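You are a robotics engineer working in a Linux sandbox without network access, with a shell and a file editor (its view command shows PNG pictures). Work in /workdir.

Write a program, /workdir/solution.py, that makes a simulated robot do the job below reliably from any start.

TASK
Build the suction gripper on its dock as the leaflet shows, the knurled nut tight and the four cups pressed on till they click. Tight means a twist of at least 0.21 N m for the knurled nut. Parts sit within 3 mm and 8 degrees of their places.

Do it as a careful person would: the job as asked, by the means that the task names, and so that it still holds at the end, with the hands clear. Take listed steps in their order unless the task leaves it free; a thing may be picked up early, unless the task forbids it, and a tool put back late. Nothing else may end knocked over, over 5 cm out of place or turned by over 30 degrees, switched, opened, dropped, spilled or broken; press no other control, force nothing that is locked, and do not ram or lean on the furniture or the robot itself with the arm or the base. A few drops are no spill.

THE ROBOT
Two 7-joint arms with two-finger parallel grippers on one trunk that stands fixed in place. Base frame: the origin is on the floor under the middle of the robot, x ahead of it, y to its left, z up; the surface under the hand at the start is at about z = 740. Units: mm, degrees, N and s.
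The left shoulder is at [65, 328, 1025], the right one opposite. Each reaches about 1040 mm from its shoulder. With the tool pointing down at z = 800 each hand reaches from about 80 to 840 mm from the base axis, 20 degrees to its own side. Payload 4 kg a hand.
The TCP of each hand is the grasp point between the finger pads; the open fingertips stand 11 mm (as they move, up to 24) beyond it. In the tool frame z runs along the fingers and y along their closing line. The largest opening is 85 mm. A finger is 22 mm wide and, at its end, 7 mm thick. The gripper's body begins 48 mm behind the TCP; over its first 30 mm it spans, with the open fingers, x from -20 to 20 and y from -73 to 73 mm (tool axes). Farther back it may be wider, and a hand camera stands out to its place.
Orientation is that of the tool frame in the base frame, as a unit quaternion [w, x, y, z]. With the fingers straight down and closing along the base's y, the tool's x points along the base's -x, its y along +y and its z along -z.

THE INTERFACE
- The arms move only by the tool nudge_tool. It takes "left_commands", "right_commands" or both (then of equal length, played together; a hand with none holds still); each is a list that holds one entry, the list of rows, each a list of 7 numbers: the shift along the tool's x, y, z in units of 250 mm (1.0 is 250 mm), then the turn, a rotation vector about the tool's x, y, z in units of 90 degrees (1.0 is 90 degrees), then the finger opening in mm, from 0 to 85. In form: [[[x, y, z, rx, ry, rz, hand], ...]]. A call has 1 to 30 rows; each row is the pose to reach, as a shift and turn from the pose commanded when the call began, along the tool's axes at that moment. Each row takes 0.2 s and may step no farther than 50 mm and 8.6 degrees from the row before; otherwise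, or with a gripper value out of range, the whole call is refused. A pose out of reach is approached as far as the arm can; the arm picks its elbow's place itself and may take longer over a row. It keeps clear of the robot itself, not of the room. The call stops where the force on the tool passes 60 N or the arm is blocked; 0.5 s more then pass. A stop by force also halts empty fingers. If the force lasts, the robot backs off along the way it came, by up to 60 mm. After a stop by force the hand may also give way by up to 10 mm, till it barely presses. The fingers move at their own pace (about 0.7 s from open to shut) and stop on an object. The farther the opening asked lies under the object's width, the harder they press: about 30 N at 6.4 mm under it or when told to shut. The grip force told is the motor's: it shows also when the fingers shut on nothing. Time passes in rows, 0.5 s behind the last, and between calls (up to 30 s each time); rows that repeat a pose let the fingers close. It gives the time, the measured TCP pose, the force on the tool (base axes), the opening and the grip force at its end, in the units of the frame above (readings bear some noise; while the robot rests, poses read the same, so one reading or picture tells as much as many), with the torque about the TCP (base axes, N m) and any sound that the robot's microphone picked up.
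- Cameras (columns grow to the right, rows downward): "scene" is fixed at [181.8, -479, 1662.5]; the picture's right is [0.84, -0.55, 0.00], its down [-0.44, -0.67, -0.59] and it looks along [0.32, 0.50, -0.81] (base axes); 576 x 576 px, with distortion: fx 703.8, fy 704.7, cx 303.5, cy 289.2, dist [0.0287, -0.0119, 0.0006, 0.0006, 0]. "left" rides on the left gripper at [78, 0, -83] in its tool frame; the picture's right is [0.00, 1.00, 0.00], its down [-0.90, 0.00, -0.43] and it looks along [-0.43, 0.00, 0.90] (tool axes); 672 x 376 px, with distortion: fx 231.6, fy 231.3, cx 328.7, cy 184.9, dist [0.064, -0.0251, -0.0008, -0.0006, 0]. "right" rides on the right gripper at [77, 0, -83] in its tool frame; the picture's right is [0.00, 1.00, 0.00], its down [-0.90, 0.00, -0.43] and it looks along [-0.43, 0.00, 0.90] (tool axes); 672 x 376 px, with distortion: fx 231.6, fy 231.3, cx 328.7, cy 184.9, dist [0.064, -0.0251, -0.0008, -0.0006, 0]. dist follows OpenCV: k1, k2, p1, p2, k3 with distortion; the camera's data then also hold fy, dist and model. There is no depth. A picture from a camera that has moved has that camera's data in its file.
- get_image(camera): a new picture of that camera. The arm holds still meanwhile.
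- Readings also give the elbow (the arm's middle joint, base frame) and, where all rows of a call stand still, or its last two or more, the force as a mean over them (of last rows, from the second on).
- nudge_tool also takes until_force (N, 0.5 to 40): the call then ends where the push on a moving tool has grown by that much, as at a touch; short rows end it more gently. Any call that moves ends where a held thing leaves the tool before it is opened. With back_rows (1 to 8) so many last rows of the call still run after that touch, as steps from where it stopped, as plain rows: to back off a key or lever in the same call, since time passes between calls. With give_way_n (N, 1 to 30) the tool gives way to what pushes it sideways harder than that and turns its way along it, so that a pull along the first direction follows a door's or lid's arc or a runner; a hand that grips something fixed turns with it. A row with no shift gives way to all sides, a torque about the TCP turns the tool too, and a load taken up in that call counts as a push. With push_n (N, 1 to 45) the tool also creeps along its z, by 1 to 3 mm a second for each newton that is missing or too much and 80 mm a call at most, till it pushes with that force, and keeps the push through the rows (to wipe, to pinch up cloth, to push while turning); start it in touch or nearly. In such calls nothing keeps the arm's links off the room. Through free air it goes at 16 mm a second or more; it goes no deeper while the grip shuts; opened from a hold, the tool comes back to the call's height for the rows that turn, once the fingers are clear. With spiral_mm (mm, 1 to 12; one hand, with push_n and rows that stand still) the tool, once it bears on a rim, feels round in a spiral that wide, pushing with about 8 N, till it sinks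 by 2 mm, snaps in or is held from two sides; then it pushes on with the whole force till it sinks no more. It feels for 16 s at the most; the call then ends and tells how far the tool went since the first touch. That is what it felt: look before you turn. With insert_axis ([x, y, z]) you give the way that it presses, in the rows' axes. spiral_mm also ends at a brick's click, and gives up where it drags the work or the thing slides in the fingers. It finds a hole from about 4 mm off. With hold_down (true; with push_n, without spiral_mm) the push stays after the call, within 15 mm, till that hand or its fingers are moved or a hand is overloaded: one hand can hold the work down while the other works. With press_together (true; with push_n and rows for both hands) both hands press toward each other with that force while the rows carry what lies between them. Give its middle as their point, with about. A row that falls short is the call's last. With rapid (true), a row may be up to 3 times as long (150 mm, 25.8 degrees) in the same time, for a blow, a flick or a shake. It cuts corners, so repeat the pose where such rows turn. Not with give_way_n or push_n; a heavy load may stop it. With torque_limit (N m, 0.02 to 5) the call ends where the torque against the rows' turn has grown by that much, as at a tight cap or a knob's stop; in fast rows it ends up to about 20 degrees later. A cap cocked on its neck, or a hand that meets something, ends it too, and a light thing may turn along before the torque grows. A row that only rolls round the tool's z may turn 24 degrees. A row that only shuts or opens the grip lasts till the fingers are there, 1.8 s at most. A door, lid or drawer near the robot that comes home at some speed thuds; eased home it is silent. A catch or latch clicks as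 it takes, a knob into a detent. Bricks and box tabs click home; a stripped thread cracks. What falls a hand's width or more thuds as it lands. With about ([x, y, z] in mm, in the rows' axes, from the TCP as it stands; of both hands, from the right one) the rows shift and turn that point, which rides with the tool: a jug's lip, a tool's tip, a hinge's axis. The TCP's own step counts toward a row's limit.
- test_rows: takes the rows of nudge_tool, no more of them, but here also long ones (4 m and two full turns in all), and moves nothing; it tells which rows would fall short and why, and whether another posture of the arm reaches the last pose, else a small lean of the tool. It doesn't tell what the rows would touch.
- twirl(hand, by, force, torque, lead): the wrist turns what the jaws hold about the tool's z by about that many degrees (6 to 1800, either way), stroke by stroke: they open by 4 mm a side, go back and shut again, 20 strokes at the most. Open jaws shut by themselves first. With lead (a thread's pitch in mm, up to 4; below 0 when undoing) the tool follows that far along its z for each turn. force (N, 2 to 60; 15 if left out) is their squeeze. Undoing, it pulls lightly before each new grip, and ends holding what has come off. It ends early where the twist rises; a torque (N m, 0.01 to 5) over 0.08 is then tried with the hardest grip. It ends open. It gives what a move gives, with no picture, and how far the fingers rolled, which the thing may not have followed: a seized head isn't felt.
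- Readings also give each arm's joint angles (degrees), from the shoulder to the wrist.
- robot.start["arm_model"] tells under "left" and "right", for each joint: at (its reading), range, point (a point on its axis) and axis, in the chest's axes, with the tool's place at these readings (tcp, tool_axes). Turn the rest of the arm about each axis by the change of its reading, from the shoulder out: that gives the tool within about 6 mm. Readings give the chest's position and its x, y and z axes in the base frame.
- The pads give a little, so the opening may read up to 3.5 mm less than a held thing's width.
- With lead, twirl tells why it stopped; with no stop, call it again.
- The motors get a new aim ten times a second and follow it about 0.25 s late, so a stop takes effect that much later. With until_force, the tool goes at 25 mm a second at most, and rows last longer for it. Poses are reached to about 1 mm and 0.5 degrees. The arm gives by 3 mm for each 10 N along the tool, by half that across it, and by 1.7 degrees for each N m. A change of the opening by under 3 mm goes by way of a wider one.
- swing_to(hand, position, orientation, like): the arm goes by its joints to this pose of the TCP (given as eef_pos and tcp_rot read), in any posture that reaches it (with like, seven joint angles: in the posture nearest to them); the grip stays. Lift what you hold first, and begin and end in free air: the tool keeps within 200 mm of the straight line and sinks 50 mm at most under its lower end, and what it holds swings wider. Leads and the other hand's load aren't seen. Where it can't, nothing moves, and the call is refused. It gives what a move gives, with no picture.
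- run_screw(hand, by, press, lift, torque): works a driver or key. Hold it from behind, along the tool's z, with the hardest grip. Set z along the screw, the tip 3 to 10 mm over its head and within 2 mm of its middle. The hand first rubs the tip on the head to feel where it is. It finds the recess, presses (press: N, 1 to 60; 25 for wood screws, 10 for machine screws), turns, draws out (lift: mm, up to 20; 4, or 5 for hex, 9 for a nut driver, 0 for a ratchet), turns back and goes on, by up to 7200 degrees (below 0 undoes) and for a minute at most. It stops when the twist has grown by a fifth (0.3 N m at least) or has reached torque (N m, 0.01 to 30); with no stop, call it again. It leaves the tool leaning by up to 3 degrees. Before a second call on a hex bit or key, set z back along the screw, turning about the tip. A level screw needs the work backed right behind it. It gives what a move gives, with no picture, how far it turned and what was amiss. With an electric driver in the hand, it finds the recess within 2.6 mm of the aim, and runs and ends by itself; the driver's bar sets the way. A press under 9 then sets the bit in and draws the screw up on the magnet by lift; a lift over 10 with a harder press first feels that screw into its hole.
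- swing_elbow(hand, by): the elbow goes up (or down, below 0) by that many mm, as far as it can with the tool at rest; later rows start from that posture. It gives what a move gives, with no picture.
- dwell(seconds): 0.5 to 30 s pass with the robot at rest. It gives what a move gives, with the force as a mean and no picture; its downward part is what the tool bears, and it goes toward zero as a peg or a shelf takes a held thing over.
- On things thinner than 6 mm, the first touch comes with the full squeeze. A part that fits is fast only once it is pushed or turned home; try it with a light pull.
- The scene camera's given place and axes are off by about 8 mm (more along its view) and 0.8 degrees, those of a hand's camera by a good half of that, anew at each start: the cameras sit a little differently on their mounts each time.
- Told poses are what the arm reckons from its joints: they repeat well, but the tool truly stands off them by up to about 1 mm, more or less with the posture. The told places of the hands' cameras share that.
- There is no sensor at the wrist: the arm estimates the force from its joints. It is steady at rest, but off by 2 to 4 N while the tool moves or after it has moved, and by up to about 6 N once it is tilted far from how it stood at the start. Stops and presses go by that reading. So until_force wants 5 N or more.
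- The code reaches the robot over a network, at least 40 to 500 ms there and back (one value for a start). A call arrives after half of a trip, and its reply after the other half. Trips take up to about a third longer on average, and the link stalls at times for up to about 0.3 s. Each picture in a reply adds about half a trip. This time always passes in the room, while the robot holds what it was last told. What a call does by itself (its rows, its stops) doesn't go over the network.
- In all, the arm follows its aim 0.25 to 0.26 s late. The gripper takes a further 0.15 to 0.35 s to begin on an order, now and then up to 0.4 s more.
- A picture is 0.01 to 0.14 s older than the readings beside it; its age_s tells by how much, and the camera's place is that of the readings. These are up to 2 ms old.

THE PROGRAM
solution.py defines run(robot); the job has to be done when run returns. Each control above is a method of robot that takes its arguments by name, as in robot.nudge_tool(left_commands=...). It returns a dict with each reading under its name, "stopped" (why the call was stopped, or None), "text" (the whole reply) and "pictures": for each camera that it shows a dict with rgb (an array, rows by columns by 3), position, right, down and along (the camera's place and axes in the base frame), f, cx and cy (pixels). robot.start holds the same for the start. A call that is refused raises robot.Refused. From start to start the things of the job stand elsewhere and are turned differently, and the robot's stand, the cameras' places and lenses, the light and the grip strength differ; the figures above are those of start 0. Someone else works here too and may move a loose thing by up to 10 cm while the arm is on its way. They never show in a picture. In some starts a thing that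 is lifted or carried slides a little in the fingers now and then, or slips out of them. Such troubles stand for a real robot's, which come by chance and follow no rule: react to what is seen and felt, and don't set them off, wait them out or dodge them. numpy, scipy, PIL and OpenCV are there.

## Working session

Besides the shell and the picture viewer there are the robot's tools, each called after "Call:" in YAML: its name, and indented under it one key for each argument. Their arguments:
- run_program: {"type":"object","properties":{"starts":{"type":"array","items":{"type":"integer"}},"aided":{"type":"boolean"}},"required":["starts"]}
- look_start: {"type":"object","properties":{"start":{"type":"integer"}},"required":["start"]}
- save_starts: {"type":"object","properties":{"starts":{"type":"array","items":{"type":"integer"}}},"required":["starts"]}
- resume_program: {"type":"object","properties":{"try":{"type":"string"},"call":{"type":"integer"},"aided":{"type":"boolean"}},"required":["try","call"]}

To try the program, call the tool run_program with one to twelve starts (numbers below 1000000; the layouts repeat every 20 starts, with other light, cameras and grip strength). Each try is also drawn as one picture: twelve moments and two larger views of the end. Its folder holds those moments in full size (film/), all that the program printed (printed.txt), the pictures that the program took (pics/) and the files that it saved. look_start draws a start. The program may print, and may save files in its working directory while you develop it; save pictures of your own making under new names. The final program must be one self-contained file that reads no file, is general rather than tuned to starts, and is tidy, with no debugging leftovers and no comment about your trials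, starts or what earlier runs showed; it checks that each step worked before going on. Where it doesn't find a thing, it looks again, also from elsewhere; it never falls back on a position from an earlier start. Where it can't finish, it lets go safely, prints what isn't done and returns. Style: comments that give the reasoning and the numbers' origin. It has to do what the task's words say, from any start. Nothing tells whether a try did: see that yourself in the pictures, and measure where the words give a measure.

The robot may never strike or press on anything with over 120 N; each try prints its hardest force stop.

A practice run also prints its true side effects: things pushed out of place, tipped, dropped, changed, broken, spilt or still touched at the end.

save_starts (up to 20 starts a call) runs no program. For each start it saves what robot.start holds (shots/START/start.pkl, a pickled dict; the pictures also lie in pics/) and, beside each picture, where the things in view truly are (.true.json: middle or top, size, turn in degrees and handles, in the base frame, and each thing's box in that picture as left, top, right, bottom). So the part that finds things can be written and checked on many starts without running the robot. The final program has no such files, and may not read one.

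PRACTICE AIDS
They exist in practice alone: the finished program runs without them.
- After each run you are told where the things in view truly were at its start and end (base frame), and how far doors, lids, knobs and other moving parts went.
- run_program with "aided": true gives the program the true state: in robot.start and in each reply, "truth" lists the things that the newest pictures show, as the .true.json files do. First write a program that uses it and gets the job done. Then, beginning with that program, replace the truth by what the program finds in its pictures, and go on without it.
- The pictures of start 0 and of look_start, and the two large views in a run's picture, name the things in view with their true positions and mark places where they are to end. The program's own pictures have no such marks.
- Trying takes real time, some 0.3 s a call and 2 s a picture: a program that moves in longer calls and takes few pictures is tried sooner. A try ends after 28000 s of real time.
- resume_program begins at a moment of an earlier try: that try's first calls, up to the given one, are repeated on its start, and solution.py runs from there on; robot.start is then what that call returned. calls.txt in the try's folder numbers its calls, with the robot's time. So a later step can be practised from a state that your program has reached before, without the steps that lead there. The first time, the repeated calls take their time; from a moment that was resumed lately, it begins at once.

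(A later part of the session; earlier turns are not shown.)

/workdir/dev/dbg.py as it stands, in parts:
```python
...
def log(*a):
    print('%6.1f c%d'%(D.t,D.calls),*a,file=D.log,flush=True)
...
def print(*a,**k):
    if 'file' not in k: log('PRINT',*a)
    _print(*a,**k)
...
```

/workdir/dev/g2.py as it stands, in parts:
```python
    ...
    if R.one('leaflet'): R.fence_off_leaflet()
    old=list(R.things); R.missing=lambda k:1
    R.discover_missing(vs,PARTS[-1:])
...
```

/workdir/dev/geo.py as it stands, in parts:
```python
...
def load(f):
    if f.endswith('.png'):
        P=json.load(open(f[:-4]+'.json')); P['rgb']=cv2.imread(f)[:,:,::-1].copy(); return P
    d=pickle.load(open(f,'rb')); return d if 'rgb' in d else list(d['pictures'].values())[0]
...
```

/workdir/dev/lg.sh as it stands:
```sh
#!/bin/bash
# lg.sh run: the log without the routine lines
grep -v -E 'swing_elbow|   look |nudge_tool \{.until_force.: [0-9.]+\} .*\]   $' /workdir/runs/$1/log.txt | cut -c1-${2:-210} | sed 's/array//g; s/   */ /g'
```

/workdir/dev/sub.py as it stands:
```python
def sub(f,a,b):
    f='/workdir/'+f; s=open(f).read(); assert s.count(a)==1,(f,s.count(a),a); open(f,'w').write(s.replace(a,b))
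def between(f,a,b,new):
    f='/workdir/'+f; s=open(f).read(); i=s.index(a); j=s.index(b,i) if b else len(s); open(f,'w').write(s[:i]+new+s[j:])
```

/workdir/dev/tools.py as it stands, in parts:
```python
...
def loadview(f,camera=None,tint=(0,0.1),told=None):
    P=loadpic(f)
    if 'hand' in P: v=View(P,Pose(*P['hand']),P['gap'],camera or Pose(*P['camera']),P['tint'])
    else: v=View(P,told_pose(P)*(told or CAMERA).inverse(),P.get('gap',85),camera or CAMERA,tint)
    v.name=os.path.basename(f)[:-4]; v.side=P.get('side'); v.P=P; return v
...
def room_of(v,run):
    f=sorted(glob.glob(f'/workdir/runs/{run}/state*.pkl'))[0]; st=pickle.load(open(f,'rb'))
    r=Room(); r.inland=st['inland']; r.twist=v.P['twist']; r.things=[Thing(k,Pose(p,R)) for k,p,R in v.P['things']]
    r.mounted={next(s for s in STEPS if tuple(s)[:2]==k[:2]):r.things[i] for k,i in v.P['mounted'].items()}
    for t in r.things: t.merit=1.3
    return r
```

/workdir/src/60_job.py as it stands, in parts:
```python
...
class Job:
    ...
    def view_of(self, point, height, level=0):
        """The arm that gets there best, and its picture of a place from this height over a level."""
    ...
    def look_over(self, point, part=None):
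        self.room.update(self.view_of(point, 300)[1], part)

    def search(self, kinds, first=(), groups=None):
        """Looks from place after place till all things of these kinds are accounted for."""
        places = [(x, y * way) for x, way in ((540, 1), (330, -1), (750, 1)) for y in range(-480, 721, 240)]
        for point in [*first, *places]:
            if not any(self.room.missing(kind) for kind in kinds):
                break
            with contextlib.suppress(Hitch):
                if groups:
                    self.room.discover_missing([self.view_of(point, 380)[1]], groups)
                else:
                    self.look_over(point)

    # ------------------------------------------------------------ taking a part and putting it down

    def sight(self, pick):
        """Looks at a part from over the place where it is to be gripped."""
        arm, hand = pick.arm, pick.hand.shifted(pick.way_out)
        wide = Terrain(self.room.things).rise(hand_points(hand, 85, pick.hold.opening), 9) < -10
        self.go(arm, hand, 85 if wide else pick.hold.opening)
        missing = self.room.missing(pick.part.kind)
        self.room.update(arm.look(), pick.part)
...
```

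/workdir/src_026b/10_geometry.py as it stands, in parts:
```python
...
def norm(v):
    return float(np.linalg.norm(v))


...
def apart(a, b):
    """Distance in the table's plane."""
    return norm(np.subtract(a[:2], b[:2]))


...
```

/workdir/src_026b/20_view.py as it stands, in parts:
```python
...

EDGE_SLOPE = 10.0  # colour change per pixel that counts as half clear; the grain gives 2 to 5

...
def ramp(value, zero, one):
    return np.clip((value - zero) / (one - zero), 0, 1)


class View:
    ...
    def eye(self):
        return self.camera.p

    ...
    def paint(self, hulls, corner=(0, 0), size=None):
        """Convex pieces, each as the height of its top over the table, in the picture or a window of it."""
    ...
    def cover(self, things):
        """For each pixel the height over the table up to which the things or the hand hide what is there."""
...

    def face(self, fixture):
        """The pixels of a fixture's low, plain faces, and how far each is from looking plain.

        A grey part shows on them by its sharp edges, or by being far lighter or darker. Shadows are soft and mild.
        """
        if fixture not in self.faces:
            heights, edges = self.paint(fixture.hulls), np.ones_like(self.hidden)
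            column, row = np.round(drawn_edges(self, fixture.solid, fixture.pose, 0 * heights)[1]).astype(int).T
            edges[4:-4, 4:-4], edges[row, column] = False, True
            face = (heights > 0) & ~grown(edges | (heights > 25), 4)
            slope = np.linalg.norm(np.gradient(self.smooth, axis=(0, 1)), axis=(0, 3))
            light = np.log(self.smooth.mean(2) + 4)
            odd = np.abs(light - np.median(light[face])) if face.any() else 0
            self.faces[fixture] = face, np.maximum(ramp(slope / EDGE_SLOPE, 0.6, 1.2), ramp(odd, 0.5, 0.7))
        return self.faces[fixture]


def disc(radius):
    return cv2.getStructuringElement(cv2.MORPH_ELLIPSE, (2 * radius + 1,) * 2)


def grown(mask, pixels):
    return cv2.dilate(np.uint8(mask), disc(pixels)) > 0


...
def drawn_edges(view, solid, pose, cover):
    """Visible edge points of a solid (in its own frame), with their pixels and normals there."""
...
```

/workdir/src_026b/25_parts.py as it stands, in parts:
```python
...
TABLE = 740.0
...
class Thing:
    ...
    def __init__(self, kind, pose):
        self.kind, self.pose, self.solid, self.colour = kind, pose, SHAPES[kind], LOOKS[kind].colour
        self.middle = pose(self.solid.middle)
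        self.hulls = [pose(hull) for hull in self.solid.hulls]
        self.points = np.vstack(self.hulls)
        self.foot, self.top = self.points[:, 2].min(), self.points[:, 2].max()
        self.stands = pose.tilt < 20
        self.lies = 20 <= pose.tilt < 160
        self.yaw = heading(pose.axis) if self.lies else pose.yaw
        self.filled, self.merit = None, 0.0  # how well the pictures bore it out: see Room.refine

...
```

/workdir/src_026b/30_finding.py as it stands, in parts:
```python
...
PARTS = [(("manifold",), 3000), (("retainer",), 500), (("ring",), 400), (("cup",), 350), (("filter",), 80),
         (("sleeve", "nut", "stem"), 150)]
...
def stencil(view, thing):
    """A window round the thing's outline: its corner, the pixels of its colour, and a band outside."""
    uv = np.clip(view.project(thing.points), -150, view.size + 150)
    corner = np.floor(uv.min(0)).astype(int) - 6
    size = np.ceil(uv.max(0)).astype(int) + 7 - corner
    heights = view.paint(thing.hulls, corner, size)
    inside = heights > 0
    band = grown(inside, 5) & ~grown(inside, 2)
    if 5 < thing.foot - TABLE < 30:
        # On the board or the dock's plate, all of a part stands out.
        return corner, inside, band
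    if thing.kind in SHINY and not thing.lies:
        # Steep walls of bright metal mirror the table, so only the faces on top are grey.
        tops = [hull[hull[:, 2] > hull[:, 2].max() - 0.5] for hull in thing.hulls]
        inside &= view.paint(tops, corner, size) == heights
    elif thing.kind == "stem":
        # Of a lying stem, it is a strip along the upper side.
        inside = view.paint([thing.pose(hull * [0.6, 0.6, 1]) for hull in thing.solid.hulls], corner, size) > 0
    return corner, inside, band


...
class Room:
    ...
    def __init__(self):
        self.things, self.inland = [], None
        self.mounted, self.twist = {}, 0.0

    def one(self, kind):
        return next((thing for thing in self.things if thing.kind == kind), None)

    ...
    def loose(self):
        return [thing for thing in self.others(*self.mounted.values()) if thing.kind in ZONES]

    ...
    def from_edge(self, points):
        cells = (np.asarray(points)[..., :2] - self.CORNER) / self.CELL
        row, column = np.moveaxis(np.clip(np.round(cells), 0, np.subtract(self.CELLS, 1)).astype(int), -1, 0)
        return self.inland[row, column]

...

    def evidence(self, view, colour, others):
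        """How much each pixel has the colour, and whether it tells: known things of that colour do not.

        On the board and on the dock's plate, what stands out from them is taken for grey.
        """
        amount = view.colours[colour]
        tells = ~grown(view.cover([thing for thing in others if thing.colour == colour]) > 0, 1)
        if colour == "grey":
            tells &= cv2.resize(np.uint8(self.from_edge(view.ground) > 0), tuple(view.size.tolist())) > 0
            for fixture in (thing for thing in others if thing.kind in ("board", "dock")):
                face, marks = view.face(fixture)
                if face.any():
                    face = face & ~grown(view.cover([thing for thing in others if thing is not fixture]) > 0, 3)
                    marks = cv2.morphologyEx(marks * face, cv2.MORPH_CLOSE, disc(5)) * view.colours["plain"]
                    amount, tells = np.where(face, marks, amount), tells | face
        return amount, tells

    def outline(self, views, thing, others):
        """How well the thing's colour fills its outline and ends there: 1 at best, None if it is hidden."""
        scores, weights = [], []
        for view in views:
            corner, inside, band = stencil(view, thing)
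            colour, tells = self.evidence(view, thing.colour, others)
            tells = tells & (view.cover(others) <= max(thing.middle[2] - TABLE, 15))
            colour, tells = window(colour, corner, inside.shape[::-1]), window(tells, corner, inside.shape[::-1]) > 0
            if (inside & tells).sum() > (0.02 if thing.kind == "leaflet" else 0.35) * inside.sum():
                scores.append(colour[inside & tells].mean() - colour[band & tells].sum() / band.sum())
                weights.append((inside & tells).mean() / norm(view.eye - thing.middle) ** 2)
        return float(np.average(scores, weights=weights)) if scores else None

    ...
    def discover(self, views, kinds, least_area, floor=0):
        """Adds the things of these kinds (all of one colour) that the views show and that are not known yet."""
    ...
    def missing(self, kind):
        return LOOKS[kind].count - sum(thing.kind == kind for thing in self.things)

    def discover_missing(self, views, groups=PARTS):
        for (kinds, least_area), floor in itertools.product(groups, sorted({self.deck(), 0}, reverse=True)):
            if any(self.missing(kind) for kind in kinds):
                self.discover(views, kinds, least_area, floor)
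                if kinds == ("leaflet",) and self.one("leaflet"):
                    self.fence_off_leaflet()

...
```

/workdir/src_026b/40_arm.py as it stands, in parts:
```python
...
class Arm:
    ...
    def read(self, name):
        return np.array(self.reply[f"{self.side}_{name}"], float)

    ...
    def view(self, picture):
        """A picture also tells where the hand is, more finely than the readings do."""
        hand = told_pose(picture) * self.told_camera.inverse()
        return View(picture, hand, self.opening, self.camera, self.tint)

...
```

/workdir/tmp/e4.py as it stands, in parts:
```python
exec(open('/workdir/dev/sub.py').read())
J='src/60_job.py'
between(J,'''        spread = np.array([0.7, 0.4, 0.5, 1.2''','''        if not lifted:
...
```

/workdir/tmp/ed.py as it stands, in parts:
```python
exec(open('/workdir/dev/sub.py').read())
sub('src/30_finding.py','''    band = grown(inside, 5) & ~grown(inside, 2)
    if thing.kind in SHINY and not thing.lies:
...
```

```bash
cd /workdir && cat > tmp/e.py <<'E'
exec(open('/workdir/dev/sub.py').read())
f='src/20_view.py'
between(f,'    def face(self, fixture):','def disc(radius):','''    def face(self, fixture):
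        """The pixels of a fixture's low, plain faces, and how far each is from looking plain.

        A grey part shows on them by its sharp edges, or by being far lighter or darker. Shadows are soft and mild.
        """
        if fixture not in self.faces:
            heights, edges = self.paint(fixture.hulls), np.ones_like(self.hidden)
            column, row = np.round(drawn_edges(self, fixture.solid, fixture.pose, 0 * heights)[1]).astype(int).T
            edges[4:-4, 4:-4], edges[row, column] = False, True
            face = (heights > 0) & ~grown(edges | (heights > 25) | self.hidden, 4)
            slope = np.linalg.norm(np.gradient(self.smooth, axis=(0, 1)), axis=(0, 3))
            light = np.log(self.smooth.mean(2) + 4)
            for height in np.unique(heights[face]):
                light[heights == height] -= np.median(light[face & (heights == height)])
            self.faces[fixture] = face, np.maximum(ramp(slope / EDGE_SLOPE, 0.6, 1.2), ramp(np.abs(light), *ODD))
        return self.faces[fixture]


''')
sub(f,"EDGE_SLOPE = 10.0","ODD=(0.5,0.7)\nEDGE_SLOPE = 10.0")
f='src/30_finding.py'
sub(f,'''        self.mounted, self.twist = {}, 0.0
''','''        self.mounted, self.twist = {}, 0.0
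        self.keen = False  # whether grey parts are looked for on the board and the dock as well
''')
between(f,'    def evidence(self','    def outline(self','''    def evidence(self, view, colour, others):
        """How much each pixel has the colour, and whether it tells: known things of that colour do not.

        If a grey part is sought or known on the board or the dock, what stands out there is taken for grey.
        """
        amount = view.colours[colour]
        tells = ~grown(view.cover([thing for thing in others if thing.colour == colour]) > 0, 1)
        if colour == "grey":
            tells &= cv2.resize(np.uint8(self.from_edge(view.ground) > 0), tuple(view.size.tolist())) > 0
        if colour == "grey" and (self.keen or any(part.perched and part.colour == "grey" for part in self.loose())):
            for fixture in (thing for thing in others if thing.kind in ("board", "dock")):
                face, marks = view.face(fixture)
                if face.any():
                    face = face & ~grown(view.cover([thing for thing in others if thing is not fixture]) > 0, 3)
                    marks = cv2.morphologyEx(marks * face, cv2.MORPH_CLOSE, disc(5)) * view.colours["plain"]
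                    amount, tells = np.where(face, marks, amount), tells | face
        return amount, tells

''')
sub(f,"    if 5 < thing.foot - TABLE < 30:","    if thing.perched:")
sub('src/25_parts.py','''        self.lies = 20 <= pose.tilt < 160
''','''        self.lies = 20 <= pose.tilt < 160
        self.perched = 5 < self.foot - TABLE < 30  # on the board or the dock's plate
''')
f='src/60_job.py'
between(f,'    def search(self, kinds','    # ------------------------------------------------------------ taking a part and','''    def search(self, kinds, first=(), groups=None):
        """Looks from place after place till all things of these kinds are accounted for.

        A deep shadow on the board or the dock can pass for a grey part, so these two are gone over last.
        """
        room = self.room
        places = [*first] + [(x, y * way) for x, way in ((540, 1), (330, -1), (750, 1)) for y in range(-480, 721, 240)]
        last = [thing.middle + y * Y for thing in map(room.one, ("board", "dock")) if thing for y in (100, -100)]
        for i, point in enumerate(places + last):
            if not any(room.missing(kind) for kind in kinds):
                break
            room.keen = i >= len(places)
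            with contextlib.suppress(Hitch):
                if groups:
                    room.discover_missing([self.view_of(point, 380)[1]], groups)
                else:
                    self.look_over(point)
            room.keen = False

''')
E
python3 tmp/e.py; cat > dev/g3.py <<'E'
exec(open('/workdir/dev/tools.py').read())
# keen search: true find in 47, false finds elsewhere
ODD=eval(sys.argv[1])
def finds(run,n,force):
    v=loadview(f'/workdir/runs/{run}/v{n:03d}.pkl'); r=room_of(v,run); r.keen=True; old=list(r.things)
    if v.P['held'] or v.eye[2]<1000 or v.gap<80 or not r.one('dock') or len(old)<15: return None
    if min(apart(r.one(k).middle,v.eye) for k in('board','dock'))>230: return None
    if force: r.missing=lambda k:1
    r.discover(  [v],PARTS[-1][0],PARTS[-1][1])
    return [(u.kind,u.middle.round(0).tolist(),round(u.pose.tilt),round(u.filled,2),round(u.merit,2)) for u in r.things if u not in old and u.perched]
for n in range(69,89): 
    f=finds('026_start47',n,False)
    if f is not None: print(n,f)
tot=0
for run in sorted(glob.glob('/workdir/runs/019_*')+glob.glob('/workdir/runs/026_*')):
    run=os.path.basename(run)
    if '47' in run: continue
    for n in range(13,len(glob.glob(f'/workdir/runs/{run}/v*.pkl'))):
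        P=pickle.load(open(f'/workdir/runs/{run}/v{n:03d}.pkl','rb'))
        if P['held'] or P['gap']<80 or P['position'][2]<1000: continue
        f=finds(run,n,True); tot+=f is not None
        if f: print(run,n,f,flush=True)
print(tot)
E
(OMP_NUM_THREADS=1 timeout 550 python3 dev/g3.py '(0.5,0.7)' > tmp/a.txt &  OMP_NUM_THREADS=1 timeout 550 python3 dev/g3.py '(0.8,1.0)' > tmp/b.txt; wait; cat tmp/a.txt; echo; cat tmp/b.txt)
```

```text
70 [('stem', [521.0, -118.0, 779.0], 0, 0.86, 1.43)]
72 [('stem', [521.0, -118.0, 779.0], 0, 0.76, 1.28)]
73 [('stem', [520.0, -118.0, 779.0], 0, 0.83, 1.27)]
74 [('stem', [520.0, -118.0, 779.0], 0, 0.8, 1.35)]
84 [('stem', [525.0, -111.0, 764.0], 101, 0.82, 1.1)]
85 []
86 []
53

70 [('stem', [521.0, -118.0, 779.0], 0, 0.86, 1.43)]
72 [('stem', [521.0, -118.0, 779.0], 0, 0.76, 1.28)]
73 [('stem', [520.0, -118.0, 779.0], 0, 0.83, 1.27)]
74 [('stem', [520.0, -118.0, 779.0], 0, 0.8, 1.35)]
84 [('stem', [525.0, -111.0, 764.0], 101, 0.82, 1.1)]
85 []
86 []
53
```

```bash
cd /workdir && sed -i 's/^tot=0/if len(sys.argv)>2: sys.exit()\ntot=0/' dev/g3.py && OMP_NUM_THREADS=1 python3 dev/g3.py '(5,6)' x; sed -i 's/old=list(R.things); R.missing=lambda k:1/old=list(R.things); R.missing=lambda k:1; R.keen=True; ODD=eval(os.environ["ODD"])/' dev/g2.py; for o in '(0.5,0.7)' '(5,6)'; do (ODD=$o OMP_NUM_THREADS=1 python3 dev/g2.py 4 12 16 19 | grep BAD > tmp/o$(echo $o | tr -d '(),').txt) & done; wait; tail tmp/o0*.txt tmp/o56.txt
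```

```text
70 [('stem', [521.0, -118.0, 779.0], 0, 0.86, 1.43)]
72 [('stem', [521.0, -118.0, 779.0], 0, 0.76, 1.28)]
73 [('stem', [520.0, -118.0, 779.0], 0, 0.83, 1.27)]
74 [('stem', [520.0, -118.0, 779.0], 0, 0.8, 1.35)]
84 [('stem', [525.0, -111.0, 764.0], 101, 0.82, 1.1)]
85 []
86 []
==> tmp/o0.50.7.txt <==
4 stem [ 626.7 -240.1  763.5] foot 14 101 f0.65 m0.83 BAD ('stem', array([ 722., -380.,  750.]), 103)
4 nut [772.4  16.7 747.3] foot 0 0 f0.71 m1.06 BAD ('nut', array([774.,   9., 747.]), 0)
12 stem [630.6  93.6 759.5] foot 10 101 f0.73 m1.04 BAD ('stem', array([628.,  82., 765.]), 0)
12 stem [ 583.7 -222.3  765. ] foot 0 0 f0.74 m0.10 BAD ('stem', array([628.,  82., 765.]), 0)
16 stem [501.1 -74.8 749.6] foot 0 103 f0.87 m0.10 BAD ('stem', array([555.,  50., 765.]), 0)
16 stem [282.8   5.7 750.4] foot 0 105 f0.48 m0.70 BAD ('nut', array([287.,  -2., 747.]), 0)

==> tmp/o56.txt <==
4 stem [ 626.7 -240.1  763.5] foot 14 101 f0.65 m0.83 BAD ('stem', array([ 722., -380.,  750.]), 103)
4 nut [772.4  16.7 747.3] foot 0 0 f0.71 m1.06 BAD ('nut', array([774.,   9., 747.]), 0)
12 stem [630.6  93.6 759.5] foot 10 101 f0.73 m1.04 BAD ('stem', array([628.,  82., 765.]), 0)
12 stem [ 583.7 -222.3  765. ] foot 0 0 f0.74 m0.10 BAD ('stem', array([628.,  82., 765.]), 0)
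16 stem [501.1 -74.8 749.6] foot 0 103 f0.87 m0.10 BAD ('stem', array([555.,  50., 765.]), 0)
16 stem [282.8   5.7 750.4] foot 0 105 f0.48 m0.70 BAD ('nut', array([287.,  -2., 747.]), 0)
```

```bash
cd /workdir && cat > tmp/e.py <<'E'
exec(open('/workdir/dev/sub.py').read())
f='src/20_view.py'
between(f,'    def face(self, fixture):','def disc(radius):','''    def face(self, fixture):
        """The pixels of a fixture's low, plain faces, and the sharp edges on them: those of shadows are soft."""
        if fixture not in self.faces:
            heights, edges = self.paint(fixture.hulls), np.ones_like(self.hidden)
            column, row = np.round(drawn_edges(self, fixture.solid, fixture.pose, 0 * heights)[1]).astype(int).T
            edges[4:-4, 4:-4], edges[row, column] = False, True
            slope = np.linalg.norm(np.gradient(self.smooth, axis=(0, 1)), axis=(0, 3))
            self.faces[fixture] = (heights > 0) & ~grown(edges | (heights > 25), 4), ramp(slope / EDGE_SLOPE, 0.6, 1.2)
        return self.faces[fixture]


''')
sub(f,"ODD=(0.5,0.7)\n","")
sub('src/30_finding.py',"If a grey part is sought or known on the board or the dock, what stands out there is taken for grey.","If a grey part is sought or known on the board or the dock, what has sharp edges there is taken for grey.")
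E
python3 tmp/e.py; OMP_NUM_THREADS=1 python3 dev/g3.py '(5,6)' x; cat dev/dry.py | head -20; dev/build.sh && python3 dev/lint.py; dev/build.sh dev/dbg.py
```

```text
70 [('stem', [521.0, -118.0, 779.0], 0, 0.86, 1.43)]
72 [('stem', [521.0, -118.0, 779.0], 0, 0.76, 1.28)]
73 [('stem', [520.0, -118.0, 779.0], 0, 0.83, 1.27)]
74 [('stem', [520.0, -118.0, 779.0], 0, 0.79, 1.34)]
84 [('stem', [525.0, -111.0, 764.0], 101, 0.82, 1.1)]
85 []
86 []
exec(open('/workdir/dev/tools.py').read())
cal=pickle.load(open('/workdir/tmp/cal.pkl','rb'))
class Fake: pass
def setup(s):
    vs=survey_views(s)
    for v in vs: c=cal[s,v.side]; v.adjust(Pose(c[0],c[1]),c[2])
    R=Room(); R.map_table(vs); R.things=[Thing(k,Pose(p,r)) for k,p,r in pickle.load(open('/workdir/tmp/all%d.pkl'%s,'rb'))]
    if R.one('leaflet'): R.fence_off_leaflet()
    d=R.one('dock'); R.replace(d,Thing('dock',Pose(d.pose.p,turn(Z,wrap(d.yaw,90)))))
    for t in truth(s):   # true places and postures where known
        k=AB[t['name']]; c=np.array(t['centre']); o=min((u for u in R.things if u.kind==k),key=lambda u:apart(u.middle,c))
        if apart(o.middle,c)>15: o=min((u for u in R.things if u.kind==k),key=lambda u:R.from_edge(u.middle))
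        tilt=min(LOOKS[k].tilts,key=lambda a:abs(a-t['tilt'])); lev=t['foot_top_z'][0] if tilt in(0,180) else 740
        R.replace(o,Thing(k,resting(SHAPES[k],c,tipped(o.yaw,tilt),lev)))
    rb=Fake(); rb.start=pickle.load(open('/workdir/shots/%d/start.pkl'%s,'rb')); arms=[Arm(rb,x) for x in('left','right')]
    for a in arms: a.pose=a.park
    return R,arms
def show(plan):
    k=plan.pick; y,l=yaw_and_lean(k.hand); y2,l2=yaw_and_lean(plan.put); e=Thing(k.part.kind,plan.put*k.hold.part)
    return '%s %s %s t%.0f c%.1f/%.1f y%.0f l%.0f w%.0f tip%.1f -> %s y%.0f l%.0f'%(k.arm.side[0],k.part.kind,k.part.middle[:2].round(),k.part.pose.tilt,k.cost,plan.cost,wrap(y),l,k.hold.width,k.hold.part.local(fingertips(k.hold.width)*Z)[2],'+%.1f'%(e.foot-740-plan.step.seat) if plan.step else '%s t%.0f +%.1f'%(e.middle[:2].round(),e.pose.tilt,e.foot-740),wrap(y2),l2)
unused def run
unused arg edges eye
unused arg visible_edges eye
unused arg visible_edges step
```

Call:
run_program:
  starts: [50,51,52,53,56,57,58,59]

```text
start 50: the program ran to its end; ended at 622 s after 259 calls; force stops 0; side effects: none; picture: runs/027_start50/film.png
truly, at the start (base frame, mm): marker sleeve middle [545.0, 207.0, 763.0], turned 21.0 degrees; bumper ring middle [829.0, 52.0, 749.0], turned 27.0 degrees; manifold middle [637.0, 521.0, 756.0], turned -79.0 degrees; stem retainer middle [712.0, 327.0, 749.0], turned -58.0 degrees; bronze filter middle [615.0, 178.0, 749.0], turned 143.0 degrees; cup stem middle [457.0, -31.0, 765.0], turned -54.0 degrees; bronze filter middle [616.0, -179.0, 763.0], turned 26.0 degrees; cup stem middle [498.0, -335.0, 765.0], turned -70.0 degrees; bronze filter middle [758.0, -130.0, 763.0], turned 81.0 degrees; cup stem middle [602.0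, -368.0, 765.0], turned -53.0 degrees; bronze filter middle [783.0, -254.0, 749.0], turned -76.0 degrees; cup stem middle [432.0, -192.0, 765.0], turned -96.0 degrees; knurled nut middle [710.0, 116.0, 747.0], turned -89.0 degrees; suction cup middle [547.0, 3.0, 758.0], turned 44.0 degrees; suction cup middle [665.0, -116.0, 772.0], turned 28.0 degrees; suction cup middle [823.0, -215.0, 758.0], turned -149.0 degrees
truly, at the end (base frame, mm): marker sleeve middle [637.0, 100.0, 785.0], turned 18.0 degrees; bumper ring middle [637.0, 100.0, 817.0], turned -36.0 degrees; manifold middle [637.0, 101.0, 844.0], turned -89.0 degrees; stem retainer middle [712.0, 327.0, 749.0], turned -58.0 degrees; cup stem middle [457.0, -31.0, 765.0], turned -54.0 degrees; bronze filter middle [585.0, 100.0, 841.0], turned 29.0 degrees; cup stem middle [498.0, -335.0, 765.0], turned -70.0 degrees; bronze filter middle [638.0, 48.0, 841.0], turned 101.0 degrees; cup stem middle [586.0, 100.0, 876.0], turned -53.0 degrees; bronze filter middle [690.0, 101.0, 841.0], turned -78.0 degrees; cup stem middle [637.0, 153.0, 876.0], turned -95.0 degrees; knurled nut middle [524.0, 350.0, 747.0], turned -99.0 degrees; suction cup middle [547.0, 3.0, 758.0], turned 44.0 degrees; suction cup middle [665.0, -116.0, 772.0], turned 28.0 degrees; suction cup middle [823.0, -215.0, 758.0], turned -149.0 degrees; suction cup middle [729.0, -336.0, 758.0], turned 147.0 degrees
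Trying again: the filter is not in the fingers as planned.
Trying again: no stem is to be seen where a hand can get at it.
Trying again: no stem is to be seen where a hand can get at it.
Trying again: no stem is to be seen where a hand can get at it.
Trying again: no stem is to be seen where a hand can get at it.
Trying again: no stem is to be seen where a hand can get at it.
Trying again: no stem is to be seen where a hand can get at it.
Trying again: no stem is to be seen where a hand can get at it.
Trying again: no stem is to be seen where a hand can get at it.
Stopped: no stem is to be seen where a hand can get at it.
Not done: 2 x stem, 1 x retainer, 1 x nut, 4 x cup

start 51: the program ran to its end; ended at 1001 s after 319 calls; force stops 0; side effects: none; picture: runs/027_start51/film.png
truly, at the start (base frame, mm): marker sleeve middle [579.0, 4.0, 763.0], turned 133.0 degrees; bumper ring middle [406.0, 29.0, 749.0], turned -84.0 degrees; manifold middle [439.0, 295.0, 756.0], turned -55.0 degrees; stem retainer middle [624.0, 187.0, 749.0], turned -45.0 degrees; bronze filter middle [501.0, -273.0, 763.0], turned -135.0 degrees; cup stem middle [648.0, -27.0, 765.0], turned -154.0 degrees; bronze filter middle [634.0, -235.0, 749.0], turned -114.0 degrees; cup stem middle [555.0, -133.0, 765.0], turned 95.0 degrees; bronze filter middle [409.0, -297.0, 749.0], turned 123.0 degrees; cup stem middle [508.0, -124.0, 765.0], turned -132.0 degrees; bronze filter middle [374.0, -386.0, 749.0], turned -166.0 degrees; cup stem middle [350.0, -455.0, 765.0], turned 59.0 degrees; knurled nut middle [324.0, 94.0, 747.0], turned -108.0 degrees; suction cup middle [662.0, -323.0, 758.0], turned -75.0 degrees; suction cup middle [659.0, -427.0, 758.0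], turned 129.0 degrees; suction cup middle [555.0, -509.0, 758.0], turned -28.0 degrees
truly, at the end (base frame, mm): marker sleeve middle [488.0, -50.0, 785.0], turned 133.0 degrees; bumper ring middle [488.0, -50.0, 817.0], turned -81.0 degrees; manifold middle [487.0, -50.0, 844.0], turned -89.0 degrees; stem retainer middle [487.0, -50.0, 877.0], turned -89.0 degrees; cup stem middle [435.0, -51.0, 876.0], turned -153.0 degrees; cup stem middle [539.0, -49.0, 876.0], turned 60.0 degrees; knurled nut middle [487.0, -50.0, 893.0], turned -133.0 degrees; suction cup middle [487.0, 2.0, 908.0], turned -75.0 degrees; suction cup middle [435.0, -51.0, 908.0], turned 130.0 degrees; suction cup middle [488.0, -102.0, 908.0], turned -154.0 degrees; suction cup middle [539.0, -49.0, 908.0], turned -155.0 degrees; parts board middle [522.0, -305.0, 751.0], turned -90.0 degrees
The gripper is built.

start 52: the program ran to its end; ended at 977 s after 351 calls; force stops 0; side effects: none; picture: runs/027_start52/film.png
truly, at the start (base frame, mm): marker sleeve middle [622.0, 234.0, 763.0], turned -107.0 degrees; bumper ring middle [484.0, 342.0, 749.0], turned -116.0 degrees; manifold middle [617.0, 594.0, 756.0], turned 149.0 degrees; stem retainer middle [683.0, 370.0, 749.0], turned -40.0 degrees; bronze filter middle [763.0, -228.0, 749.0], turned -37.0 degrees; cup stem middle [554.0, 298.0, 765.0], turned -36.0 degrees; bronze filter middle [665.0, 179.0, 749.0], turned -174.0 degrees; cup stem middle [628.0, 82.0, 765.0], turned 32.0 degrees; bronze filter middle [560.0, 110.0, 759.0], turned 27.0 degrees; cup stem middle [459.0, 70.0, 765.0], turned 125.0 degrees; bronze filter middle [750.0, -45.0, 749.0], turned -162.0 degrees; cup stem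 middle [768.0, 77.0, 765.0], turned -53.0 degrees; knurled nut middle [394.0, 287.0, 747.0], turned 106.0 degrees; suction cup middle [726.0, -291.0, 758.0], turned -26.0 degrees; suction cup middle [740.0, 185.0, 758.0], turned -2.0 degrees; suction cup middle [572.0, -210.0, 772.0], turned -79.0 degrees
truly, at the end (base frame, mm): marker sleeve middle [587.0, 149.0, 785.0], turned -110.0 degrees; bumper ring middle [587.0, 150.0, 817.0], turned -114.0 degrees; manifold middle [587.0, 150.0, 844.0], turned -180.0 degrees; stem retainer middle [588.0, 149.0, 877.0], turned -90.0 degrees; cup stem middle [587.0, 202.0, 876.0], turned -36.0 degrees; cup stem middle [535.0, 149.0, 876.0], turned 21.0 degrees; cup stem middle [639.0, 149.0, 876.0], turned 124.0 degrees; knurled nut middle [587.0, 150.0, 893.0], turned 72.0 degrees; suction cup middle [535.0, 149.0, 908.0], turned -27.0 degrees; suction cup middle [639.0, 149.0, 908.0], turned -3.0 degrees; suction cup middle [587.0, 202.0, 908.0], turned -79.0 degrees; suction cup middle [588.0, 98.0, 908.0], turned 44.0 degrees
The gripper is built.

start 53: the program ran to its end; ended at 1100 s after 364 calls; force stops 0; side effects: none; picture: runs/027_start53/film.png
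truly, at the start (base frame, mm): marker sleeve middle [681.0, -42.0, 763.0], turned -107.0 degrees; bumper ring middle [446.0, 102.0, 749.0], turned -35.0 degrees; manifold middle [719.0, 363.0, 756.0], turned -170.0 degrees; stem retainer middle [637.0, 103.0, 749.0], turned -143.0 degrees; bronze filter middle [733.0, -405.0, 748.0], turned 91.0 degrees; cup stem middle [606.0, -496.0, 765.0], turned -96.0 degrees; bronze filter middle [501.0, -72.0, 749.0], turned 33.0 degrees; cup stem middle [476.0, 11.0, 765.0], turned 13.0 degrees; bronze filter middle [479.0, -432.0, 749.0], turned 2.0 degrees; cup stem middle [487.0, -239.0, 765.0], turned 30.0 degrees; bronze filter middle [634.0, -461.0, 748.0], turned -180.0 degrees; cup stem middle [464.0, -386.0, 765.0], turned 72.0 degrees; knurled nut middle [404.0, -11.0, 747.0], turned 24.0 degrees; suction cup middle [641.0, -210.0, 772.0], turned -113.0 degrees; suction cup middle [556.0, -139.0, 758.0], turned 58.0 degrees; suction cup middle [749.0, -249.0, 758.0], turned 169.0 degrees
truly, at the end (base frame, mm): marker sleeve middle [587.0, -50.0, 785.0], turned -109.0 degrees; bumper ring middle [588.0, -50.0, 817.0], turned -34.0 degrees; manifold middle [588.0, -49.0, 844.0], turned -180.0 degrees; stem retainer middle [588.0, -50.0, 877.0], turned 180.0 degrees; cup stem middle [640.0, -49.0, 876.0], turned -94.0 degrees; cup stem middle [536.0, -50.0, 876.0], turned 32.0 degrees; cup stem middle [588.0, -102.0, 876.0], turned 71.0 degrees; knurled nut middle [587.0, -50.0, 893.0], turned -9.0 degrees; suction cup middle [588.0, -102.0, 908.0], turned -113.0 degrees; suction cup middle [588.0, 3.0, 908.0], turned 56.0 degrees; suction cup middle [640.0, -49.0, 908.0], turned 169.0 degrees; suction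 cup middle [536.0, -50.0, 908.0], turned -66.0 degrees; parts board middle [622.0, -305.0, 751.0], turned -90.0 degrees
The gripper is built.

start 56: the program ran to its end; ended at 972 s after 356 calls; force stops 0; side effects: none; picture: runs/027_start56/film.png
truly, at the start (base frame, mm): marker sleeve middle [668.0, 44.0, 763.0], turned 166.0 degrees; bumper ring middle [370.0, 364.0, 749.0], turned -155.0 degrees; manifold middle [630.0, 459.0, 756.0], turned 58.0 degrees; stem retainer middle [540.0, 268.0, 749.0], turned 176.0 degrees; bronze filter middle [640.0, -36.0, 749.0], turned -83.0 degrees; cup stem middle [378.0, 61.0, 765.0], turned -39.0 degrees; bronze filter middle [455.0, 26.0, 749.0], turned -180.0 degrees; cup stem middle [342.0, -157.0, 765.0], turned 163.0 degrees; bronze filter middle [415.0, 156.0, 749.0], turned 176.0 degrees; cup stem middle [315.0, -306.0, 765.0], turned -10.0 degrees; bronze filter middle [396.0, -234.0, 748.0], turned -31.0 degrees; cup stem middle [555.0, 50.0, 765.0], turned 17.0 degrees; knurled nut middle [287.0, -2.0, 747.0], turned 55.0 degrees; suction cup middle [234.0, 3.0, 758.0], turned -61.0 degrees; suction cup middle [646.0, -298.0, 758.0], turned 151.0 degrees; suction cup middle [506.0, -90.0, 772.0], turned -170.0 degrees
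truly, at the end (base frame, mm): marker sleeve middle [487.0, 100.0, 785.0], turned 162.0 degrees; bumper ring middle [487.0, 100.0, 817.0], turned -155.0 degrees; manifold middle [487.0, 100.0, 844.0], turned 90.0 degrees; stem retainer middle [487.0, 99.0, 877.0], turned -180.0 degrees; cup stem middle [539.0, 100.0, 876.0], turned -30.0 degrees; cup stem middle [434.0, 100.0, 876.0], turned -9.0 degrees; cup stem middle [487.0, 48.0, 876.0], turned 19.0 degrees; knurled nut middle [487.0, 100.0, 893.0], turned 27.0 degrees; suction cup middle [487.0, 48.0, 908.0], turned 50.0 degrees; suction cup middle [487.0, 152.0, 908.0], turned 151.0 degrees; suction cup middle [539.0, 100.0, 908.0], turned -170.0 degrees; suction cup middle [434.0, 100.0, 908.0], turned 171.0 degrees
The gripper is built.

start 57: the program ran to its end; ended at 852 s after 303 calls; force stops 0; side effects: none; picture: runs/027_start57/film.png
truly, at the start (base frame, mm): marker sleeve middle [345.0, 13.0, 763.0], turned -18.0 degrees; bumper ring middle [453.0, 184.0, 749.0], turned -83.0 degrees; manifold middle [445.0, 408.0, 756.0], turned 147.0 degrees; stem retainer middle [589.0, 126.0, 749.0], turned 161.0 degrees; bronze filter middle [570.0, -17.0, 749.0], turned -42.0 degrees; cup stem middle [445.0, -90.0, 765.0], turned 43.0 degrees; bronze filter middle [384.0, -255.0, 749.0], turned -146.0 degrees; cup stem middle [375.0, -94.0, 765.0], turned 67.0 degrees; bronze filter middle [543.0, -267.0, 763.0], turned -59.0 degrees; cup stem middle [553.0, -80.0, 765.0], turned 123.0 degrees; bronze filter middle [626.0, -71.0, 749.0], turned -162.0 degrees; cup stem middle [251.0, -208.0, 765.0], turned 52.0 degrees; knurled nut middle [661.0, -171.0, 747.0], turned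 -74.0 degrees; suction cup middle [660.0, -388.0, 758.0], turned -30.0 degrees; suction cup middle [592.0, -318.0, 772.0], turned -17.0 degrees; suction cup middle [566.0, -432.0, 758.0], turned 122.0 degrees
truly, at the end (base frame, mm): marker sleeve middle [487.0, 1.0, 785.0], turned -18.0 degrees; bumper ring middle [488.0, 0.0, 817.0], turned -81.0 degrees; manifold middle [487.0, 0.0, 844.0], turned 91.0 degrees; stem retainer middle [487.0, -1.0, 877.0], turned -179.0 degrees; cup stem middle [488.0, -52.0, 876.0], turned 45.0 degrees; cup stem middle [539.0, 1.0, 876.0], turned 66.0 degrees; cup stem middle [435.0, 0.0, 876.0], turned 123.0 degrees; cup stem middle [486.0, 52.0, 876.0], turned 46.0 degrees; knurled nut middle [487.0, 0.0, 893.0], turned -107.0 degrees; suction cup middle [488.0, -52.0, 908.0], turned -29.0 degrees; suction cup middle [435.0, 0.0, 908.0], turned -16.0 degrees; suction cup middle [486.0, 52.0, 908.0], turned 122.0 degrees; suction cup middle [539.0, 1.0, 908.0], turned 53.0 degrees; parts board middle [522.0, -255.0, 751.0], turned -90.0 degrees
The gripper is built.

start 58: the program ran to its end; ended at 1044 s after 338 calls; force stops 0; side effects: none; picture: runs/027_start58/film.png
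truly, at the start (base frame, mm): marker sleeve middle [383.0, 138.0, 763.0], turned -143.0 degrees; bumper ring middle [626.0, 25.0, 749.0], turned 174.0 degrees; manifold middle [444.0, 422.0, 756.0], turned 120.0 degrees; stem retainer middle [654.0, 255.0, 749.0], turned 38.0 degrees; bronze filter middle [542.0, -140.0, 763.0], turned 137.0 degrees; cup stem middle [700.0, -17.0, 765.0], turned -130.0 degrees; bronze filter middle [612.0, -286.0, 763.0], turned -87.0 degrees; cup stem middle [417.0, -121.0, 765.0], turned 171.0 degrees; bronze filter middle [541.0, -369.0, 749.0], turned 62.0 degrees; cup stem middle [711.0, -163.0, 765.0], turned 127.0 degrees; bronze filter middle [590.0, -176.0, 763.0], turned -83.0 degrees; cup stem middle [510.0, -30.0, 765.0], turned 82.0 degrees; knurled nut middle [614.0, 113.0, 747.0], turned 18.0 degrees; suction cup middle [514.0, 174.0, 758.0], turned 66.0 degrees; suction cup middle [650.0, -391.0, 758.0], turned -45.0 degrees; suction cup middle [425.0, 2.0, 758.0], turned -21.0 degrees
truly, at the end (base frame, mm): marker sleeve middle [537.0, 50.0, 785.0], turned -140.0 degrees; bumper ring middle [537.0, 50.0, 817.0], turned 171.0 degrees; manifold middle [537.0, 50.0, 844.0], turned 88.0 degrees; stem retainer middle [538.0, 49.0, 877.0], turned -3.0 degrees; cup stem middle [535.0, -2.0, 876.0], turned -132.0 degrees; cup stem middle [589.0, 47.0, 876.0], turned 169.0 degrees; cup stem middle [540.0, 101.0, 876.0], turned 125.0 degrees; cup stem middle [486.0, 52.0, 876.0], turned 79.0 degrees; knurled nut middle [537.0, 50.0, 893.0], turned -15.0 degrees; suction cup middle [535.0, -2.0, 908.0], turned -152.0 degrees; suction cup middle [540.0, 101.0, 908.0], turned -45.0 degrees; suction cup middle [589.0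, 47.0, 908.0], turned -21.0 degrees; suction cup middle [486.0, 52.0, 908.0], turned 16.0 degrees
The gripper is built.

start 59: the program ran to its end; ended at 1020 s after 348 calls; force stops 0; side effects: none; picture: runs/027_start59/film.png
truly, at the start (base frame, mm): marker sleeve middle [638.0, 129.0, 763.0], turned 131.0 degrees; bumper ring middle [401.0, 246.0, 749.0], turned -99.0 degrees; manifold middle [355.0, 469.0, 756.0], turned 115.0 degrees; stem retainer middle [555.0, 280.0, 749.0], turned 88.0 degrees; bronze filter middle [394.0, 12.0, 749.0], turned -149.0 degrees; cup stem middle [663.0, -76.0, 765.0], turned 163.0 degrees; bronze filter middle [611.0, 9.0, 749.0], turned -83.0 degrees; cup stem middle [297.0, -276.0, 765.0], turned -78.0 degrees; bronze filter middle [455.0, 13.0, 759.0], turned 142.0 degrees; cup stem middle [411.0, -38.0, 765.0], turned 127.0 degrees; bronze filter middle [520.0, -393.0, 749.0], turned 85.0 degrees; cup stem middle [743.0, -319.0, 765.0], turned 158.0 degrees; knurled nut middle [398.0, 106.0, 747.0], turned -134.0 degrees; suction cup middle [516.0, -54.0, 757.0], turned 89.0 degrees; suction cup middle [653.0, -155.0, 758.0], turned -35.0 degrees; suction cup middle [371.0, -196.0, 758.0], turned 90.0 degrees
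truly, at the end (base frame, mm): marker sleeve middle [487.0, 50.0, 785.0], turned 149.0 degrees; bumper ring middle [487.0, 50.0, 817.0], turned -95.0 degrees; manifold middle [487.0, 50.0, 844.0], turned 90.0 degrees; stem retainer middle [487.0, 50.0, 877.0], turned 90.0 degrees; cup stem middle [487.0, 102.0, 876.0], turned 164.0 degrees; cup stem middle [435.0, 49.0, 876.0], turned -79.0 degrees; cup stem middle [539.0, 51.0, 876.0], turned 126.0 degrees; cup stem middle [488.0, -2.0, 876.0], turned 153.0 degrees; knurled nut middle [487.0, 50.0, 893.0], turned -157.0 degrees; suction cup middle [539.0, 51.0, 908.0], turned 38.0 degrees; suction cup middle [488.0, -2.0, 908.0], turned -34.0 degrees; suction cup middle [435.0, 49.0, 908.0], turned 90.0 degrees; suction cup middle [487.0, 102.0, 908.0], turned -115.0 degrees; parts board middle [507.0, -213.0, 751.0], turned -85.0 degrees
The gripper is built.
```

```bash
cd /workdir; cat dev/odd.sh; grep -n "STEP 9" runs/027_start50/log.txt | head -2; awk '/STEP 8 /{f=1} f' runs/027_start50/log.txt | head -75 | cut -c1-200
```

```text
#!/bin/bash
# odd.sh run...: the unusual lines
for r in "$@"; do echo "== $r"; /workdir/dev/lg.sh $r 175 | grep -E 'PRINT|heard.: .[^s]|FAILED|NOT HOME|SEARCH|END|GONE|UNTW|short|Error|PLAN.*\] t[0-9]+ \+|moved ([1-9][0-9]+|[6-9])\.|new|in hand ([3-9]|inf|[1-9][0-9])|seat None|left the tool'; done
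261: 502.6 c218 ==== STEP 9 ('stem', 2, 111.5, 120) real 723
278: 518.5 c223 ==== STEP 9 ('stem', 2, 111.5, 120) real 748
 472.5 c203 ==== STEP 8 ('stem', 1, 111.5, 120) real 683
 472.5 c203 PLAN r stem [ 602.6 -368.8  765. ] t0 c0.9/1.5 y0 l0 w14 tip17.0 -> port 1 +0.0 y0 l0 (0.5s)
 480.9 c206    look v063 right [ 603.72 -369.13  851.34] gap 85.2
 480.9 c206     now stem [ 603.2 -368.2  765. ] tilt 0.0 yaw 0.0 m1.27 moved 0.9 
 480.9 c206 PLAN r stem [ 603.2 -368.2  765. ] t0 c0.4/1.0 y0 l0 w14 tip17.0 -> port 1 +0.0 y0 l0 (0.3s)
 486.9 c208       nudge_tool {'until_force': 10.0} [ 602.6 -368.2  780.7] F [-0.9  1.1 -0.6] gap 24.5 j [  3  49  12  85 -12  48  13]   
 488.1 c210    look v064 right [ 603.44 -368.27  782.22] gap 13.9
 488.1 c210     in hand 1.0 [-0.3  0.  -0.   0.3 -0. ] 0.54 [-0.3  0.   0.   0.4 -0. ] 0.53 
 495.2 c213    look v065 right [586.64 100.53 914.43] gap 13.9
 495.2 c213     in hand 1.1 [ 0.1 -0.   0.1  0.3 -0. ] 0.60 [ 0.1 -0.   0.2  0.1  0. ] 0.56 
 495.2 c213     seat (array([586. , 101.4, 851.7]), array([-0. ,  0.6,  0.2]), 'yaw 90.3 twist 0.4') s0.60
 499.3 c215       nudge_tool {'until_force': 8.0} [586.1 101.3 895.3] F [-1.9  4.3  1.1] gap 13.9 j [ 43  61  15  34 -13  86 -35]   
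 499.3 c215   lower stem off [0.52 0.15 1.76]
 502.6 c218    look v066 right [586.71 101.08 965.05] gap 24.7
 502.6 c218     seat (array([586. , 101.1, 851.4]), array([-0. , -0.4, -0.1]), 'yaw 90.4 twist 0.3') s0.63
 502.6 c218     HOME stem -2.1581776024698747 [-0.44  0.08 -2.16  0.59] 
 502.6 c218 ==== STEP 9 ('stem', 2, 111.5, 120) real 723
 502.6 c218 PLAN none Step(kind='stem', port=2, seat=111.5, entry=120)
 513.6 c220    look v067 right [826.93 -83.12 933.03] gap 85.2
 513.6 c220     now stem [937.3 -87.7 751.7] tilt 108.9 yaw -83.0 m1.13 moved 3.7 
 513.6 c220 PRINT Trying again: no stem is to be seen where a hand can get at it.
 513.6 c220 CHECK
 518.5 c222       swing_elbow {'by': 300} [555.7 100.5 984.4] F [-1.1  0.4  1.7] gap 85.2 j [ 60  39  20  69   7  56 -49]   
 518.5 c223    look v068 right [555.47 100.44 984.34] gap 85.2
 518.5 c223     now retainer [712.5 329.  748.8] tilt 0.0 yaw 31.7 m1.67 moved 3.5 
 518.5 c223     seat (array([585.5, 101.8, 851.6]), array([-0.7,  0.8,  0.1]), 'yaw 90.5 twist 0.3') s0.67
 518.5 c223     NOT HOME stem 7.6141708494906695 [ 0.29 -0.09  7.61  0.77] 
 518.5 c223     seat (array([637. , 154.2, 851.4]), array([-0.2,  0.1, -0.1]), 'yaw 90.5 twist 0.3') s0.67
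 518.5 c223     HOME stem -1.4446239516886432 [ 0.53  0.22 -1.44  0.69] 
 518.5 c223     seat (array([689.4, 102.7, 831.8]), array([-0.2,  0. , -0.2]), 'yaw 90.5 twist 0.3') s0.68
 518.5 c223     HOME filter 0.0  
 518.5 c223     seat (array([637.9,  50.2, 832. ]), array([-0.2,  0. ,  0. ]), 'yaw 90.5 twist 0.3') s0.68
 518.5 c223     HOME filter 0.0  
 518.5 c223 ==== STEP 9 ('stem', 2, 111.5, 120) real 748
 518.5 c223 PLAN none Step(kind='stem', port=2, seat=111.5, entry=120)
 526.8 c225    look v069 right [821.81 -33.08 932.63] gap 85.2
 526.8 c225     now stem [932.5 -33.2 749.7] tilt 103.4 yaw -89.8 m1.04 moved 1.5 
 526.8 c225 PRINT Trying again: no stem is to be seen where a hand can get at it.
 526.8 c225 CHECK
 530.2 c227    look v070 right [556.06 102.94 984.28] gap 85.2
 530.2 c227     seat (array([585.7, 101.6, 851.7]), array([ 0.1, -0.1,  0.2]), 'yaw 90.5 twist 0.4') s0.66
 530.2 c227     HOME stem 2.03965091903854 [0.37 0.13 2.04 0.77] 
 530.2 c227     seat (array([637.2, 154. , 851.6]), array([-0.2, -0. ,  0.1]), 'yaw 90.5 twist 0.4') s0.66
 530.2 c227     HOME stem -1.389948995696989 [ 0.63  0.18 -1.39  0.7 ] 
 530.2 c227     seat (array([689.6, 102.5, 831.9]), array([-0.2,  0. , -0.1]), 'yaw 90.5 twist 0.4') s0.66
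 530.2 c227     HOME filter 0.0  
 530.2 c227     seat (array([638. ,  50. , 832.1]), array([-0.2,  0.1,  0.1]), 'yaw 90.5 twist 0.4') s0.66
 530.2 c227     HOME filter 0.0  
 530.2 c227 ==== STEP 9 ('stem', 2, 111.5, 120) real 764
 530.2 c227 PLAN none Step(kind='stem', port=2, seat=111.5, entry=120)
 541.2 c229    look v071 right [828.87 -89.34 932.84] gap 85.2
 541.2 c229     now stem [937.7 -88.  751.5] tilt 108.5 yaw -81.1 m1.17 moved 1.0 
 541.2 c229 PRINT Trying again: no stem is to be seen where a hand can get at it.
 541.2 c229 CHECK
 544.7 c231    look v072 right [555.9  101.82 983.63] gap 85.2
 544.7 c231     seat (array([585.7, 101.5, 851.6]), array([-0.1, -0.1,  0.1]), 'yaw 90.5 twist 0.3') s0.68
 544.7 c231     HOME stem 0.20072739640002246 [0.37 0.05 0.2  0.78] 
 544.7 c231     seat (array([637.2, 154. , 851.5]), array([-0.2,  0.3, -0. ]), 'yaw 90.6 twist 0.2') s0.68
 544.7 c231     HOME stem -1.4401916775934491 [ 0.63  0.17 -1.44  0.67] 
 544.7 c231     seat (array([689.6, 102.4, 831.9]), array([-0.1,  0. , -0.1]), 'yaw 90.5 twist 0.1') s0.68
 544.7 c231     HOME filter 0.0  
 544.7 c231     seat (array([638.2,  49.9, 832.1]), array([-0.2,  0. ,  0.1]), 'yaw 90.5 twist 0.0') s0.68
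 544.7 c231     HOME filter 0.0  
 544.7 c231 ==== STEP 9 ('stem', 2, 111.5, 120) real 784
 544.7 c231 PLAN none Step(kind='stem', port=2, seat=111.5, entry=120)
 551.6 c233    look v073 right [821.1  -31.94 932.13] gap 85.2
 551.6 c233     now stem [930.9 -34.5 749.7] tilt 103.4 yaw -84.6 m1.04 moved 2.8 
 551.6 c233 PRINT Trying again: no stem is to be seen where a hand can get at it.
 551.6 c233 CHECK
 555.0 c235    look v074 right [556.53 102.49 984.73] gap 85.2
 555.0 c235     seat (array([586. , 101.7, 851.4]), array([ 0. ,  0.4, -0.1]), 'yaw 90.5 twist -0.2') s0.65
 555.0 c235     HOME stem 5.7655227092785015 [0.32 0.07 5.77 0.75] 
 555.0 c235     seat (array([637.5, 154.2, 851.3]), array([-0.2,  0.2, -0.2]), 'yaw 90.5 twist -0.2') s0.65
 555.0 c235     HOME stem 0.5130268151434608 [ 0.23 -0.25  0.51  0.72] 
 555.0 c235     seat (array([689.9, 102.6, 831.8]), array([-0. ,  0. , -0.2]), 'yaw 90.5 twist -0.3') s0.65
```

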